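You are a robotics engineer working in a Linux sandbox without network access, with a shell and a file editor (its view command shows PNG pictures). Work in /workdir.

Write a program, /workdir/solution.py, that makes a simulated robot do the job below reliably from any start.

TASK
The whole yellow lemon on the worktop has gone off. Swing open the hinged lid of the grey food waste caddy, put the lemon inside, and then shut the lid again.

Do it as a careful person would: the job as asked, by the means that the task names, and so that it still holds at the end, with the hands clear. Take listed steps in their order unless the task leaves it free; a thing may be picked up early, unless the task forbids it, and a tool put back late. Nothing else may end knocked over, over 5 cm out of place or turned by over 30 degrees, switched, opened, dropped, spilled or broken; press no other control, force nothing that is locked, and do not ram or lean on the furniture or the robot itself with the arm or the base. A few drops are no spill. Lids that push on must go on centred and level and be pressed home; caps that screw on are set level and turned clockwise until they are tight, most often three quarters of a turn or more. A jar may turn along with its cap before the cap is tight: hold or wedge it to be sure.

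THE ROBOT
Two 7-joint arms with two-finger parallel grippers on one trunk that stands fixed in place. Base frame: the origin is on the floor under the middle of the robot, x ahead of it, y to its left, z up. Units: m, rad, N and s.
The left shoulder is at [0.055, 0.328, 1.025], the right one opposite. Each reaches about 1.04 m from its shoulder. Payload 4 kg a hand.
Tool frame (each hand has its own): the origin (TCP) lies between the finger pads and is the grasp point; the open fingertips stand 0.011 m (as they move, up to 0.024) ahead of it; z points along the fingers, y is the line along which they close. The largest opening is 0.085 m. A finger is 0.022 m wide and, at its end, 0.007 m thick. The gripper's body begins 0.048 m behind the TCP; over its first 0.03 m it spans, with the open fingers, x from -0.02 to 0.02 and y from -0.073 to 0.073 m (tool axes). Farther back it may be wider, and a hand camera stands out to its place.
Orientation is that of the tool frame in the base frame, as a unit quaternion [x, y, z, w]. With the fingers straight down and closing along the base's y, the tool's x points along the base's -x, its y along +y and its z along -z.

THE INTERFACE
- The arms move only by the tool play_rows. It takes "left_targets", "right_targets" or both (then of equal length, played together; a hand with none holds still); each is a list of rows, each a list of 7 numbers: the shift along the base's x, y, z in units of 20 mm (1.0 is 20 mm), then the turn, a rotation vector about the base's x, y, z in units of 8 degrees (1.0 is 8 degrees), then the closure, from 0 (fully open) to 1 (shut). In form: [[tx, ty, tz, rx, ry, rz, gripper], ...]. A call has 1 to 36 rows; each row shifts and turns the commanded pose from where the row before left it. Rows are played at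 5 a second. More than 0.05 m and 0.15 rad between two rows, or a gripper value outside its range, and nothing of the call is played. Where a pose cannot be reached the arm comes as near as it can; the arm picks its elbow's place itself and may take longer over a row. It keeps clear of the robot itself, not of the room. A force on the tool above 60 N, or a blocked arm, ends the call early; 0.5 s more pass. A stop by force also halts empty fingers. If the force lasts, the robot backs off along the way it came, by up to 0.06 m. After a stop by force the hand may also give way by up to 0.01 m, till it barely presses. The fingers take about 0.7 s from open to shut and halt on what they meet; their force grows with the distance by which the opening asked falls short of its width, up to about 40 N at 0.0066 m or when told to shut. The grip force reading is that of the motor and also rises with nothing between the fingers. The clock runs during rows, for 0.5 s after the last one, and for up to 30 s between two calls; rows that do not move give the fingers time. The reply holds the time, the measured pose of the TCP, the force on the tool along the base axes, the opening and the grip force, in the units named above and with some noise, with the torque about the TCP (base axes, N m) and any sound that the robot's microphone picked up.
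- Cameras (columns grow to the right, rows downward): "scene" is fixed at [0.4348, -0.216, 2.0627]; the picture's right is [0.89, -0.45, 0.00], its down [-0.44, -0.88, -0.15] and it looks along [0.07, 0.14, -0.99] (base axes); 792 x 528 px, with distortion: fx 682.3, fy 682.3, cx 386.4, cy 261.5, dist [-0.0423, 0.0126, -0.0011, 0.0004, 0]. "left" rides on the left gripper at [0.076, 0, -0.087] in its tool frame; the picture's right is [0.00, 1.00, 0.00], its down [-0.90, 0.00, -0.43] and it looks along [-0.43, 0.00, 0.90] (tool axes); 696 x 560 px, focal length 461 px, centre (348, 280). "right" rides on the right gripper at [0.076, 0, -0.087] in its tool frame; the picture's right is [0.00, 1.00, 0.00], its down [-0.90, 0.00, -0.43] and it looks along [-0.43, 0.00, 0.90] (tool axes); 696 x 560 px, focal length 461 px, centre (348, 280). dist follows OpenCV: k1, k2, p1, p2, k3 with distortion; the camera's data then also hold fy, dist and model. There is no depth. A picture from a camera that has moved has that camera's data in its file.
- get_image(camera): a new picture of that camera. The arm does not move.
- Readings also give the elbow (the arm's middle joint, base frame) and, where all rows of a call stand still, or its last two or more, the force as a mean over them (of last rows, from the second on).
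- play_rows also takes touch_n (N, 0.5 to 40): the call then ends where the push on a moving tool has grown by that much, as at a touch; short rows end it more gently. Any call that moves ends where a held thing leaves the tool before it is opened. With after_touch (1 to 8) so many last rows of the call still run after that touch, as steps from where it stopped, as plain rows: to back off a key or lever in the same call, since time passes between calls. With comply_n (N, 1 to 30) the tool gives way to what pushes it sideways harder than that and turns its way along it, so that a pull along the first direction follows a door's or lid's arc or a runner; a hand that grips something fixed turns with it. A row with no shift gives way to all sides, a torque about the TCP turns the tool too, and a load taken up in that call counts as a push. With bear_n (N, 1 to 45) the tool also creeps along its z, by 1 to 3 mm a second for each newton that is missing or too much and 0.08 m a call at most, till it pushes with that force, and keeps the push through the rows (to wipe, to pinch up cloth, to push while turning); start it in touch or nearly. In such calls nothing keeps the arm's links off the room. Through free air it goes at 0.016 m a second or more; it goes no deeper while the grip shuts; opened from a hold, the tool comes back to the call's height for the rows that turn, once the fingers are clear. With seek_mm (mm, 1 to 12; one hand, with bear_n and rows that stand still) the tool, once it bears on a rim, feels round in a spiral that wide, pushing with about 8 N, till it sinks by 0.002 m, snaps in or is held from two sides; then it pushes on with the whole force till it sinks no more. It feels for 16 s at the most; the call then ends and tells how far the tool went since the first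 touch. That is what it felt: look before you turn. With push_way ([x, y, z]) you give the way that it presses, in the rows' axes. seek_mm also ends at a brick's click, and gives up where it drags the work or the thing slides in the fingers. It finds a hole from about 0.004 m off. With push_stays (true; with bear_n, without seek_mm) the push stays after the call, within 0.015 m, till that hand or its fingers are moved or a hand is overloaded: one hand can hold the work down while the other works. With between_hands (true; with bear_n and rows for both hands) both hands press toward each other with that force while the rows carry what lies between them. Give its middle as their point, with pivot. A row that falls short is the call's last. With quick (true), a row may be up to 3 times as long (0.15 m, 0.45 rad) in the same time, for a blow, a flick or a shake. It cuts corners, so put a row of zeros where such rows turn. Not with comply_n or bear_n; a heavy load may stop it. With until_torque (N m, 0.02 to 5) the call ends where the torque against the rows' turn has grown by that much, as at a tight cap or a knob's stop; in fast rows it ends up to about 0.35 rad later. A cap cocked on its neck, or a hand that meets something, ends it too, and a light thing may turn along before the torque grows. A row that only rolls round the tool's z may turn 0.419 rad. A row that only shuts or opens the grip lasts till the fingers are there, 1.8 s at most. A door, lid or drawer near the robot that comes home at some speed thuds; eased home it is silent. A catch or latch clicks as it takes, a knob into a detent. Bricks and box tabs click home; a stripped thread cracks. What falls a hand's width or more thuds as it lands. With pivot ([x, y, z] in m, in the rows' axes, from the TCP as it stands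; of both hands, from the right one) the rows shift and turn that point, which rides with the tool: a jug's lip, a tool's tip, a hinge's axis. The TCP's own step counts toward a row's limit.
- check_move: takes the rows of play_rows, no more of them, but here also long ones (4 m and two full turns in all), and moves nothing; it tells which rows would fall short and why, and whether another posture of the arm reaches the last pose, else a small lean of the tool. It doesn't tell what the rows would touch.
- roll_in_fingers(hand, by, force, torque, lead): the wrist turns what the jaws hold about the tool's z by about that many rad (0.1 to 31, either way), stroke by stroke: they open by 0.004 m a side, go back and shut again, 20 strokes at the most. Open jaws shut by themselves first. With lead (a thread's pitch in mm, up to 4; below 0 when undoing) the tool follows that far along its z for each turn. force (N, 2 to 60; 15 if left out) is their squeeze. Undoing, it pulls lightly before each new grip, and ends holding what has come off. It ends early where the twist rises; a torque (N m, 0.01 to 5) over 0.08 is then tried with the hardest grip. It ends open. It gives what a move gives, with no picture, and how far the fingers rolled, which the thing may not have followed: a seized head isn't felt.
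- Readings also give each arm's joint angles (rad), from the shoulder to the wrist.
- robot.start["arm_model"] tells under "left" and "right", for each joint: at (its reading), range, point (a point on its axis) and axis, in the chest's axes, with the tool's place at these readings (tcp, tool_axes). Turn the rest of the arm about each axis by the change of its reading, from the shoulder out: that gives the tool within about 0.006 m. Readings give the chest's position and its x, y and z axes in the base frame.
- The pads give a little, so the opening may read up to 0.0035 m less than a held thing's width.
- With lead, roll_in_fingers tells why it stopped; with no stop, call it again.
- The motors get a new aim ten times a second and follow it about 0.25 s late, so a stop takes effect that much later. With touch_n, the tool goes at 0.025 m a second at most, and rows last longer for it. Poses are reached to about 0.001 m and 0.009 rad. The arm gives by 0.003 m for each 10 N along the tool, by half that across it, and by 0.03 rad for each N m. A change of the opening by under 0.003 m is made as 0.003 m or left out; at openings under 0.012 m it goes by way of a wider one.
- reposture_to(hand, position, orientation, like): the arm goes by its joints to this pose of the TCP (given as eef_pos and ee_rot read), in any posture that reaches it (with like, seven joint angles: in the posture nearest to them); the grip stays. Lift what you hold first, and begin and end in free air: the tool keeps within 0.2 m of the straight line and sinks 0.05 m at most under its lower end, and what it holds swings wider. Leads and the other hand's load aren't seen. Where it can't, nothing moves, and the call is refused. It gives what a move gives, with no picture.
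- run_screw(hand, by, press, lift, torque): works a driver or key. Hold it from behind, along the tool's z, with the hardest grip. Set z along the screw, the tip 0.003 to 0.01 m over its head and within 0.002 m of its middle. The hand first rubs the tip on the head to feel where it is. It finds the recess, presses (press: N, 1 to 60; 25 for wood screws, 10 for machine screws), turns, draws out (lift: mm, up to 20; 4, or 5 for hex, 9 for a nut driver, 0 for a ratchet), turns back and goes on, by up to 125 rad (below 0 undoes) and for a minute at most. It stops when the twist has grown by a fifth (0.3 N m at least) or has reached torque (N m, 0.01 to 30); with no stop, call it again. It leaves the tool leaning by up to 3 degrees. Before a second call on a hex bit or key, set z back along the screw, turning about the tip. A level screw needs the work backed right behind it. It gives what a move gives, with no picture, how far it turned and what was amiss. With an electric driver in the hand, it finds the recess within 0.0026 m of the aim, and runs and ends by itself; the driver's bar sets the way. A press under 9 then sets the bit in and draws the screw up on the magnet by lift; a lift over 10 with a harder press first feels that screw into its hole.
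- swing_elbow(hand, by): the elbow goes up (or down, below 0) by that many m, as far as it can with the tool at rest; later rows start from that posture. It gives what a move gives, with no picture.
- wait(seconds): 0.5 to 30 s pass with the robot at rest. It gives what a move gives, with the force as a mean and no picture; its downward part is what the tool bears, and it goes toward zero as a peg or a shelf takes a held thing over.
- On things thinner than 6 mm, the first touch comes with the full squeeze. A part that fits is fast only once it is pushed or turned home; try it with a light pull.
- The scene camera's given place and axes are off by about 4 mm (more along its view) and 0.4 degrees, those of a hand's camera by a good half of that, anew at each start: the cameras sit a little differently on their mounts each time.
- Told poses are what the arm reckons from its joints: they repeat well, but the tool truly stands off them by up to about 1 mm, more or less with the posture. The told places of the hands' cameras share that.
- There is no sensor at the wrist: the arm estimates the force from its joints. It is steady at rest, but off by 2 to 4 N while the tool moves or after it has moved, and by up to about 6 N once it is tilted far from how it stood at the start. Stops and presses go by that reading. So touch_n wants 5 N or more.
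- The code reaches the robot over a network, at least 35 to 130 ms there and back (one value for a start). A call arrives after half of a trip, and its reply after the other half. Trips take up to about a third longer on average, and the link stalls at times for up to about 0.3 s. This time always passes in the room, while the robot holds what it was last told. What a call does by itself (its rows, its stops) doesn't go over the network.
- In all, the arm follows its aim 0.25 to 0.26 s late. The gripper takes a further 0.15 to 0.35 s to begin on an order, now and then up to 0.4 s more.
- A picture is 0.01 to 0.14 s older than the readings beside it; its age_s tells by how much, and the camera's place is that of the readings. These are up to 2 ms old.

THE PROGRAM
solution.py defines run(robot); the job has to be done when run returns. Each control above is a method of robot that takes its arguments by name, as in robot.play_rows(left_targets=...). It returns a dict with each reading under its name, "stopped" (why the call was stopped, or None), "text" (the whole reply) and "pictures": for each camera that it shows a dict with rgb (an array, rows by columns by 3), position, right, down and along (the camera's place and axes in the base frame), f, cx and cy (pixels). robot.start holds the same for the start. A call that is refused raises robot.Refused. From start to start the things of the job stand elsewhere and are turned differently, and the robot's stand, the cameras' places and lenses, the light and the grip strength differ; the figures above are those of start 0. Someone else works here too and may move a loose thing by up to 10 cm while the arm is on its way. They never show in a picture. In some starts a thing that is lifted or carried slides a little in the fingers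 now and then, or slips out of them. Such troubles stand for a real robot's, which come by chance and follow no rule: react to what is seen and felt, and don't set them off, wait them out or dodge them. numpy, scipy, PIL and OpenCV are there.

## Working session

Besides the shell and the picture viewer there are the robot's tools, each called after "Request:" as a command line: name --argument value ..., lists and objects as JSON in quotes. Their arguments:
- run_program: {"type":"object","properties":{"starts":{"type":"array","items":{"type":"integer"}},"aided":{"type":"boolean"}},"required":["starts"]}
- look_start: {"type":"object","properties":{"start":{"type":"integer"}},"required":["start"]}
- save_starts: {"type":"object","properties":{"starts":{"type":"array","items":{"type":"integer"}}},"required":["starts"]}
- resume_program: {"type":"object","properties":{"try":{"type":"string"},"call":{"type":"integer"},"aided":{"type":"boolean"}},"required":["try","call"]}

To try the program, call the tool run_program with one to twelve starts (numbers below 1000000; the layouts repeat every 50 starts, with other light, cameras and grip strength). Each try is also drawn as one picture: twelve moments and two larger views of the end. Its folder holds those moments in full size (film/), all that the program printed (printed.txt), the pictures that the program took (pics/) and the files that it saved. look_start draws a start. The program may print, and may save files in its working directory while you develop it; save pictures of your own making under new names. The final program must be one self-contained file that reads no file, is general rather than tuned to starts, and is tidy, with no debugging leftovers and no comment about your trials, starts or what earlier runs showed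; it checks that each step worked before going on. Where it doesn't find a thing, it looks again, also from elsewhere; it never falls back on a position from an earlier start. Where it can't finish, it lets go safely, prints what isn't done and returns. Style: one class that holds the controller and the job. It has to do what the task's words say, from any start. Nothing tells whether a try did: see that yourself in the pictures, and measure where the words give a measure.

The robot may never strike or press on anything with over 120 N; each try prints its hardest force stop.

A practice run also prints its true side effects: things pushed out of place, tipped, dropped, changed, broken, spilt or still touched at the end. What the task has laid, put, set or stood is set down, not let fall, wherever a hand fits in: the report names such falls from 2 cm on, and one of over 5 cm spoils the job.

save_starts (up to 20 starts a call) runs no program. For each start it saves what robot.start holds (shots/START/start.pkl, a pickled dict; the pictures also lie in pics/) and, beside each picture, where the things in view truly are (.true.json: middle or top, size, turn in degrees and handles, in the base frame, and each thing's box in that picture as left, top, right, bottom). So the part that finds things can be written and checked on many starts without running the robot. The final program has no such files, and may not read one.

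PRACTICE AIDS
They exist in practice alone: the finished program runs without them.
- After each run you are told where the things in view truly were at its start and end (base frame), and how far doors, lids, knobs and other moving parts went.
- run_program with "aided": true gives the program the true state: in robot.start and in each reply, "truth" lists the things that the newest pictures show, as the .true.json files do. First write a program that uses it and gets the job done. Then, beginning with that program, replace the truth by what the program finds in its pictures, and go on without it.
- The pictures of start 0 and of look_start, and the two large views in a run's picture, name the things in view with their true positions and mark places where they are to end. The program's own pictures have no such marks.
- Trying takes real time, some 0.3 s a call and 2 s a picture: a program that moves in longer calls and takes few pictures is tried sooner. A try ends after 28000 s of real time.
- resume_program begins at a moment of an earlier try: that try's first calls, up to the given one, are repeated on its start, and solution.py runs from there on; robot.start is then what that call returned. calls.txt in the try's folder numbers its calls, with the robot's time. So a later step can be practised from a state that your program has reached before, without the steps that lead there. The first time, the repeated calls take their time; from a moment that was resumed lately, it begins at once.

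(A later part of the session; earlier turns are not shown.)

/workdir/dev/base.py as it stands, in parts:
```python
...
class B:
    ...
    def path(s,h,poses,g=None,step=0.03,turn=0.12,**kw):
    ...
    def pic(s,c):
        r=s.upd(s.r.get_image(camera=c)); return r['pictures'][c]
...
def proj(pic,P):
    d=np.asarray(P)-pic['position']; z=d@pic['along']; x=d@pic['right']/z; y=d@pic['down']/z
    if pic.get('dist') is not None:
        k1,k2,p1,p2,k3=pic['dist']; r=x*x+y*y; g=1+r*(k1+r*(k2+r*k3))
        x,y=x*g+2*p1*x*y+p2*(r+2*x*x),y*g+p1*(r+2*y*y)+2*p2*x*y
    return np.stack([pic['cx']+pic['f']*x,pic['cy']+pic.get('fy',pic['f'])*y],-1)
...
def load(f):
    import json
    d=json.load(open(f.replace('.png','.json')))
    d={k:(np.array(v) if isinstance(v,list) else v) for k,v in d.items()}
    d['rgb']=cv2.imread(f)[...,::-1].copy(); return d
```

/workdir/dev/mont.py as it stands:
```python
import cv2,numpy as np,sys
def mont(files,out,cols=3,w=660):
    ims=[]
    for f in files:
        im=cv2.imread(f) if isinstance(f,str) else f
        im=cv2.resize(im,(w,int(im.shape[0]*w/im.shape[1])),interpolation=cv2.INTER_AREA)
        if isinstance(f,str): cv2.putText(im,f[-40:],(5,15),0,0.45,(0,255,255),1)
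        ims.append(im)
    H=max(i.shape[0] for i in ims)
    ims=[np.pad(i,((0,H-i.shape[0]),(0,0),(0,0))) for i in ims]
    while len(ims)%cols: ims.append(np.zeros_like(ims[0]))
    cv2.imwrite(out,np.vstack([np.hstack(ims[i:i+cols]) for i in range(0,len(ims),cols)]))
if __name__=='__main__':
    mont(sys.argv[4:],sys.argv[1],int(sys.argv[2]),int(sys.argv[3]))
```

```bash
cd /workdir && cat > dev/col.py <<'E'
import sys,json; sys.path.insert(0,'/workdir/dev')
from base import *
for s in range(0,30):
    d=pickle.load(open(f'/workdir/shots/{s}/start.pkl','rb')); pic=d['pictures']['scene']
    t={x['name']:x for x in json.load(open(f'/workdir/shots/{s}/pics/000_scene.true.json'))['things']}
    c=np.array(t['lemon']['centre']); im=pic['rgb'].astype(float)+1
    def st(P):
        u=proj(pic,P).round().astype(int); v=im[np.clip(u[:,1],0,527),np.clip(u[:,0],0,791)]
        return np.percentile(v[:,1]/v[:,0],[5,50,95]).round(2),np.percentile(v[:,2]/v[:,1],[5,50,95]).round(2),int(np.median(v[:,0]))
    a=np.linspace(0,6.28,60); ring=np.stack([np.cos(a),np.sin(a),0*a],1)
    print(s,'lemon',*st(c+ring*0.02),'wood',*st(c+ring*0.07-[0,0,.028]),'lid',*st(np.array(t['food waste caddy lid']['centre'])+ring*0.05))
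E
python3 dev/col.py
```

```text
0 lemon [0.88 0.9  0.94] [0.07 0.2  0.48] 217 wood [0.72 0.75 0.78] [0.65 0.68 0.73] 147 lid [0.97 0.98 0.99] [0.95 0.96 0.97] 162
1 lemon [0.88 0.9  0.92] [0.18 0.29 0.38] 226 wood [0.73 0.77 0.98] [0.67 0.72 1.  ] 169 lid [0.96 0.97 0.99] [0.99 1.   1.01] 146
2 lemon [0.9  0.94 0.95] [0.08 0.33 0.46] 239 wood [0.75 0.79 1.01] [0.63 0.68 0.99] 167 lid [1.01 1.01 1.02] [0.98 0.99 0.99] 169
3 lemon [0.88 0.9  0.93] [0.06 0.17 0.47] 229 wood [0.73 0.76 0.97] [0.61 0.65 0.9 ] 146 lid [0.98 0.99 1.01] [0.94 0.95 0.96] 157
4 lemon [0.87 0.88 0.94] [0.11 0.19 0.57] 208 wood [0.76 0.77 0.97] [0.67 0.72 0.93] 142 lid [0.98 0.98 0.99] [0.95 0.97 0.99] 130
5 lemon [0.87 0.93 0.94] [0.08 0.2  0.35] 196 wood [0.78 0.8  0.84] [0.69 0.71 0.75] 135 lid [1.   1.02 1.03] [0.98 0.99 1.01] 128
6 lemon [0.77 0.87 0.93] [0.1  0.31 0.54] 243 wood [0.69 0.72 0.76] [0.57 0.61 0.64] 182 lid [0.92 0.94 0.95] [0.87 0.88 0.89] 151
7 lemon [0.87 0.9  0.92] [0.29 0.42 0.66] 226 wood [0.69 0.72 0.81] [0.62 0.66 0.69] 173 lid [0.92 0.93 0.95] [0.91 0.93 0.95] 169
8 lemon [0.93 0.95 0.97] [0.17 0.32 0.55] 218 wood [0.78 0.8  0.84] [0.68 0.71 0.74] 163 lid [1.02 1.03 1.03] [0.98 0.99 0.99] 162
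9 lemon [0.88 0.9  0.95] [0.09 0.22 0.58] 198 wood [0.73 0.76 0.8 ] [0.64 0.67 0.7 ] 151 lid [0.97 0.98 1.  ] [0.93 0.95 0.98] 129
10 lemon [0.88 0.94 0.96] [0.19 0.39 0.64] 225 wood [0.76 0.78 0.85] [0.68 0.7  0.72] 168 lid [0.99 1.   1.01] [0.98 0.99 1.  ] 202
11 lemon [0.76 0.84 0.88] [0.1  0.17 0.31] 243 wood [0.67 0.69 0.72] [0.58 0.6  0.63] 143 lid [0.92 0.93 0.94] [0.91 0.92 0.93] 164
12 lemon [0.8  0.83 0.86] [0.02 0.12 0.25] 209 wood [0.71 0.76 0.93] [0.6  0.64 0.81] 127 lid [0.95 0.96 0.97] [0.9  0.91 0.92] 129
13 lemon [0.79 0.85 0.91] [0.03 0.14 0.55] 216 wood [0.71 0.73 0.76] [0.64 0.67 0.7 ] 161 lid [0.93 0.93 0.94] [0.92 0.93 0.94] 153
14 lemon [0.86 0.87 0.9 ] [0.08 0.17 0.38] 213 wood [0.75 0.77 0.8 ] [0.68 0.72 0.77] 152 lid [0.94 0.96 0.97] [0.91 0.94 0.95] 158
15 lemon [0.88 0.93 0.94] [0.12 0.35 0.45] 240 wood [0.75 0.79 0.97] [0.68 0.7  0.95] 175 lid [0.96 0.97 0.98] [0.95 0.96 0.97] 165
16 lemon [0.82 0.89 0.93] [0.08 0.17 0.57] 201 wood [0.7  0.73 0.78] [0.55 0.6  0.64] 130 lid [0.96 0.98 0.99] [0.9  0.91 0.93] 136
17 lemon [0.88 0.94 0.97] [0.07 0.25 0.64] 214 wood [0.77 0.81 1.01] [0.66 0.68 0.93] 164 lid [1.   1.02 1.03] [0.93 0.95 0.97] 164
18 lemon [0.62 0.86 0.97] [0.12 0.32 0.76] 204 wood [0.75 0.77 0.98] [0.68 0.72 0.95] 159 lid [0.99 1.   1.01] [0.98 0.99 1.01] 193
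19 lemon [0.84 0.86 0.9 ] [0.19 0.24 0.51] 217 wood [0.69 0.73 0.93] [0.63 0.67 0.93] 169 lid [0.89 0.91 0.92] [0.91 0.93 0.95] 145
20 lemon [0.83 0.85 0.91] [0.1  0.15 0.53] 241 wood [0.73 0.75 0.9 ] [0.69 0.72 0.91] 163 lid [0.93 0.94 0.95] [0.95 0.96 0.97] 193
21 lemon [0.93 0.97 1.  ] [0.27 0.4  0.68] 230 wood [0.79 0.82 0.85] [0.67 0.7  0.72] 175 lid [1.05 1.05 1.06] [0.98 0.99 0.99] 166
22 lemon [0.84 0.9  0.92] [0.07 0.32 0.49] 245 wood [0.71 0.76 0.8 ] [0.64 0.69 0.71] 173 lid [0.95 0.97 0.98] [0.99 1.01 1.02] 175
23 lemon [0.79 0.86 0.92] [0.07 0.19 0.43] 189 wood [0.7  0.74 0.76] [0.58 0.62 0.64] 124 lid [0.95 0.97 0.98] [0.92 0.93 0.94] 121
24 lemon [0.9  0.93 0.94] [0.09 0.27 0.41] 228 wood [0.75 0.77 0.79] [0.67 0.69 0.71] 160 lid [0.99 0.99 1.  ] [0.95 0.96 0.97] 161
25 lemon [0.8  0.86 0.91] [0.06 0.14 0.38] 212 wood [0.73 0.76 0.78] [0.6  0.65 0.7 ] 137 lid [0.97 0.99 0.99] [0.91 0.93 0.94] 138
26 lemon [0.84 0.92 0.93] [0.08 0.27 0.51] 227 wood [0.75 0.78 0.81] [0.72 0.75 0.81] 156 lid [0.97 0.99 0.99] [0.99 0.99 1.01] 146
27 lemon [0.83 0.88 0.93] [0.07 0.14 0.57] 212 wood [0.76 0.77 0.79] [0.7  0.72 0.76] 165 lid [0.97 0.97 0.98] [0.96 0.96 0.97] 147
28 lemon [0.87 0.88 0.9 ] [0.21 0.27 0.44] 222 wood [0.72 0.74 0.8 ] [0.7  0.72 0.74] 149 lid [0.95 0.96 0.97] [0.99 1.   1.01] 165
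29 lemon [0.87 0.9  0.95] [0.07 0.17 0.58] 229 wood [0.76 0.78 0.82] [0.65 0.67 0.72] 174 lid [0.98 0.99 1.  ] [0.92 0.93 0.94] 153
```

```bash
cd /workdir; ls; ls dev runs; cat dev/base.py; cat dev/vis0.py
```

```text
dev
pics
runs
shots
solution.py
start0
dev:
base.py
col.py
m0.png
mont.py
tab.py
vis0.py
vis1.py
z.png
zoom.py

runs:
002_start1
004_start2
005_start2
006_start1
007_start1
008_start2
009_start2
010_start2
import numpy as np, cv2, pickle
from scipy.spatial.transform import Rotation as Rot
np.set_printoptions(precision=4,suppress=True,linewidth=160)
def unit(v):
    v=np.asarray(v,float); return v/np.linalg.norm(v)
def frame(z,x):
    z=unit(z); x=unit(np.asarray(x,float)-z*np.dot(x,z)); return np.column_stack([x,np.cross(z,x),z])
UP=np.array([0,0,1.])
class B:
    def __init__(s,robot):
        s.r=robot; s.st=robot.start; s.grip={'left':0.,'right':0.}; s.n=0
        s.truth={t['name']:t for t in (robot.start.get('truth') or [])} if not isinstance(robot.start.get('truth'),dict) else robot.start['truth']
    def pose(s,h): return np.array(s.st[h+'_eef_pos']),Rot.from_quat(s.st[h+'_ee_rot']).as_matrix()
    def upd(s,r):
        s.st={**s.st,**r}
        if r.get('truth'):
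            for t in r['truth']: s.truth[t['name']]=t
        return r
    def rows(s,h,poses,g=None,step=0.03,turn=0.12):
        p,R=s.pose(h); rows=[]
        if g is not None: s.grip[h]=g
        for q,Q in poses:
            if Q is None: Q=R
            d=np.asarray(q)-p; w=Rot.from_matrix(Q@R.T).as_rotvec()
            n=max(1,int(np.ceil(max(np.linalg.norm(d)/step,np.linalg.norm(w)/turn))))
            rows+=[[*(d/n/0.02),*(w/n/np.radians(8)),s.grip[h]]]*n
            p,R=np.asarray(q),Q
        return [[float(x) for x in r] for r in rows]
    def path(s,h,poses,g=None,step=0.03,turn=0.12,**kw):
        rows=s.rows(h,poses,g,step,turn)
        for i in range(0,len(rows),36):
            r=s.upd(s.r.play_rows(**{h+'_targets':rows[i:i+36]},**kw))
            if r['stopped']: print('STOP',r['stopped']); break
        p,R=s.pose(h)
        Q=poses[-1][1]
        print(h,'at',p,'err',p-poses[-1][0],'rot err %.3f'%(0 if Q is None else Rot.from_matrix(Q@R.T).magnitude()),'F',s.st[h+'_wrist_force'],'w',s.st[h+'_gripper_width'],'t',s.st['time_s'], 'q',s.st[h+'_joint angles'])
        return r
    def move(s,h,p,R=None,**kw): return s.path(h,[(np.asarray(p,float),R)],**kw)
    def pic(s,c):
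        r=s.upd(s.r.get_image(camera=c)); return r['pictures'][c]
    def look(s,h,eye,target,up=UP):
        a=unit(np.asarray(target)-eye); 
        right=unit(np.cross(a,up)); down=np.cross(a,right)
        C=np.column_stack([right,down,a]); T=np.column_stack([[0,1,0],[-.902,0,-.4317],[-.4317,0,.902]])
        R=Rot.from_matrix(C@T.T).as_matrix()
        return np.asarray(eye)-R@np.array([.076,0,-.087]),R

class Kin:
    def __init__(s,m,chest=(0,0,1.025)):
        s.at=np.array(m['at']); s.lo,s.hi=np.array(m['range']).T
        s.pt=np.array(m['point'])+chest; s.ax=np.array([unit(a) for a in m['axis']])
        s.tcp=np.array(m['tcp'])+chest; s.R0=Rot.from_matrix(np.array(m['tool_axes']).T).as_matrix()
        s.K=np.array([[[0,-a[2],a[1]],[a[2],0,-a[0]],[-a[1],a[0],0]] for a in s.ax]); s.K2=s.K@s.K
    def fk(s,q):
        q=np.atleast_2d(q); n=len(q); R=np.tile(np.eye(3),(n,1,1)); t=np.zeros((n,3)); P=[];A=[]
        for i in range(7):
            P.append(R@s.pt[i]+t); A.append(R@s.ax[i])
            d=(q[:,i]-s.at[i])[:,None,None]
            R=R@(np.eye(3)+np.sin(d)*s.K[i]+(1-np.cos(d))*s.K2[i]); t=P[-1]-R@s.pt[i]
        return R@s.tcp+t,R@s.R0,np.stack(P,1),np.stack(A,1)
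    def ik(s,p,R,q,it=40,margin=0.05):
        q=np.array(np.atleast_2d(q))
        for _ in range(it):
            x,Q,P,A=s.fk(q)
            e=np.hstack([p-x,0.3*Rot.from_matrix(R@Q.transpose(0,2,1)).as_rotvec()])
            J=np.concatenate([np.cross(A,x[:,None]-P),0.3*A],2).transpose(0,2,1)
            dq=(J.transpose(0,2,1)@np.linalg.solve(J@J.transpose(0,2,1)+4e-4*np.eye(6),e[...,None]))[...,0]
            dq/=np.maximum(1,np.abs(dq).max(1,keepdims=True)/0.5)
            q=np.clip(q+dq,s.lo+margin,s.hi-margin)
        return q,np.linalg.norm(e,axis=1)
    def best(s,p,R,q0,n=200):
        rng=np.random.default_rng(0)
        q,e=s.ik(p,R,rng.uniform(s.lo,s.hi,(n,7)))
        q=q[e<1e-3]
        if not len(q): return None
        P=s.fk(q)[2]
        marg=np.minimum(q-s.lo,s.hi-q)
        cost=-3*P[:,3,2]+ (np.maximum(0,0.7-marg)**2).sum(1)*2+0.03*np.abs(q-q0).sum(1)
        return q[cost.argmin()]
def go(b,h,p,R):
    k=Kin(b.r.start['arm_model'][h]) if not hasattr(b,'kin') else b.kin[h]
    q=k.best(p,R,np.array(b.st[h+'_joint angles']))
    if q is None: print('no ik',p); return
    try:
        r=b.upd(b.r.reposture_to(hand=h,position=[float(x) for x in p],orientation=[float(x) for x in Rot.from_matrix(R).as_quat()],like=[float(x) for x in q]))
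        print('go',h,q,'->',r[h+'_joint angles'],b.pose(h)[0]-p,r['stopped'],r['time_s'])
    except b.r.Refused as e: print('refused',e)

def proj(pic,P):
    d=np.asarray(P)-pic['position']; z=d@pic['along']; x=d@pic['right']/z; y=d@pic['down']/z
    if pic.get('dist') is not None:
        k1,k2,p1,p2,k3=pic['dist']; r=x*x+y*y; g=1+r*(k1+r*(k2+r*k3))
        x,y=x*g+2*p1*x*y+p2*(r+2*x*x),y*g+p1*(r+2*y*y)+2*p2*x*y
    return np.stack([pic['cx']+pic['f']*x,pic['cy']+pic.get('fy',pic['f'])*y],-1)
def rect(pic,o,u,v,ur,vr,res=0.0005,grid=0.01,gain=1.0):
    a=np.arange(ur[0],ur[1],res); c=np.arange(vr[0],vr[1],res)
    P=o+a[None,:,None]*u+c[:,None,None]*v
    m=proj(pic,P).astype(np.float32)
    im=cv2.remap(pic['rgb'],m[...,0],m[...,1],cv2.INTER_CUBIC)[...,::-1].copy()
    im=(255*(im/255.)**gain).astype(np.uint8)
    if grid:
        ov=im.copy()
        for k in range(int(np.ceil(ur[0]/grid)),int(ur[1]/grid)+1):
            x=int(round((k*grid-ur[0])/res)); cv2.line(ov,(x,0),(x,len(c)),(0,0,255) if k%5==0 else (0,255,0),1)
            if k%2==0: cv2.putText(im,'%d'%round(k*grid*1000),(x-10,12),0,0.4,(255,0,0),1); cv2.putText(ov,'%d'%round(k*grid*1000),(x-10,12),0,0.4,(255,0,0),1)
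        for k in range(int(np.ceil(vr[0]/grid)),int(vr[1]/grid)+1):
            y=int(round((k*grid-vr[0])/res)); cv2.line(ov,(0,y),(len(a),y),(0,0,255) if k%5==0 else (0,255,0),1)
            if k%2==0: cv2.putText(im,'%d'%round(k*grid*1000),(0,y+4),0,0.4,(255,0,0),1); cv2.putText(ov,'%d'%round(k*grid*1000),(0,y+4),0,0.4,(255,0,0),1)
        im=cv2.addWeighted(im,0.75,ov,0.25,0)
    return im

def load(f):
    import json
    d=json.load(open(f.replace('.png','.json')))
    d={k:(np.array(v) if isinstance(v,list) else v) for k,v in d.items()}
    d['rgb']=cv2.imread(f)[...,::-1].copy(); return d
import sys,json,time; sys.path.insert(0,'/workdir/dev')
from base import *
from mont import mont
from scipy.ndimage import map_coordinates
from scipy.optimize import minimize
def sample(im,uv):
    sh=uv.shape[:-1]; m=uv.reshape(-1,uv.shape[-2],2).astype(np.float32)
    return cv2.remap(im,m[...,0],m[...,1],cv2.INTER_LINEAR).reshape(*sh,-1)
def grads(pic,sig):
    im=cv2.GaussianBlur(np.sqrt(pic['rgb'].astype(np.float32)/255),(0,0),sig)
    return [cv2.Sobel(im,cv2.CV_32F,1-k,k)*sig/8 for k in (0,1)]
def support(pic,G,P,T):
    a=proj(pic,P); t=proj(pic,P+1e-3*T)-a; t/=np.linalg.norm(t,axis=-1,keepdims=True)+1e-9
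    gx,gy=sample(G[0],a),sample(G[1],a)
    across=np.linalg.norm(gx*t[...,1:]-gy*t[...,:1],axis=-1); along=np.linalg.norm(gx*t[...,:1]+gy*t[...,1:],axis=-1)
    g=np.maximum(across-along,0)
    return g/(g+0.03)
def cem(cost,spread,x,rounds=12,n=200):
    rng=np.random.default_rng(0); C=np.diag(spread**2)
    for _ in range(rounds):
        X=rng.multivariate_normal(x,C,n); X[0]=x
        c=cost(X); E=X[np.argsort(c)[:n//8]]
        d=E-x; C=0.3*C+0.7*d.T@d/len(d); x=E.mean(0)
    return x
def fit(pic,P,T,o,spread,sigs,k=0.002,start=None):
    x=np.zeros(6); sp=spread.copy()
    for sig in sigs:
        G=grads(pic,sig)
        def cost(X):
            R=Rot.from_rotvec(X[:,3:]).as_matrix().transpose(0,2,1)
            return -support(pic,G,(P-o)@R+o+X[:,None,:3],T@R).mean(1)+k*((X/spread)**2).sum(1)
        x=cem(cost,sp,x); sp=sp*0.5
    R=Rot.from_rotvec(x[3:]).as_matrix()
    return x,support(pic,G,(P-o)@R.T+o+x[:3],T@R.T)
def lines(segs):
    P=[];T=[]
    for a,b,n in segs:
        P.append(np.linspace(a,b,n)); T.append(np.tile(unit(np.subtract(b,a)),(n,1)))
    return np.vstack(P),np.vstack(T)
SEG=[((.011,.00125,-.024),(.011,.00125,.006),8),((.011,.0076,-.024),(.011,.0076,.006),8),((-.011,0,-.024),(-.011,0,.006),8),((-.007,0,.011),(.007,0,.011),6),
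 ((.011,.002,-.0265),(.011,.007,-.0265),5),((.0101,.001,.0101),(.0101,.007,.0101),6),((-.009,0,-.0265),(.009,0,-.0265),6)]
def pads(w):
    P,T=lines(SEG); P=P+[0,w/2,0]; m=np.array([1,-1,1])
    return np.vstack([P,P*m]),np.vstack([T,T*m])
if __name__=='__main__':
    out=[];ims=[]
    for s in range(30):
        d=pickle.load(open(f'shots/{s}/start.pkl','rb'))
        for h in('left','right'):
            pic=d['pictures'][h]; p=np.array(d[h+'_eef_pos']); R=Rot.from_quat(d[h+'_ee_rot']).as_matrix(); w=d[h+'_gripper_width']
            loc=dict(pic,position=R.T@(pic['position']-p),**{k:R.T@pic[k] for k in('right','down','along')})
            P,T=pads(w); t=time.time()
            x,g=fit(loc,P,T,loc['position'],np.array([.002]*3+[.004]*3),(4,2,1))
            Q=(P-loc['position'])@Rot.from_rotvec(x[3:]).as_matrix().T+loc['position']+x[:3]
            told=loc['position']-[.076,0,-.087]
            out.append([*x*1000,*(Q-P).mean(0)*1000,*told*1000,g.mean()])
            print(s,h,np.round(out[-1],2),'%.1f'%(time.time()-t)) if s<6 else 0
            if s<4:
                im=cv2.resize((255*(pic['rgb'][...,::-1]/255.)**0.6).astype(np.uint8),None,fx=3,fy=3,interpolation=cv2.INTER_CUBIC)
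                for u in proj(loc,Q)*3+1: cv2.circle(im,(int(round(u[0])),int(round(u[1]))),2,(0,0,255),-1)
                ims.append(np.hstack([im[1000:,200:680],im[1000:,1450:1930]]))
    out=np.array(out); print(out.mean(0),out.std(0),out[:,-1].min(),sep='\n'); print([np.corrcoef(out[:,6+i],out[:,9+i])[0,1] for i in range(3)])
    mont(ims[:2],'dev/m0.png',2,960)
```

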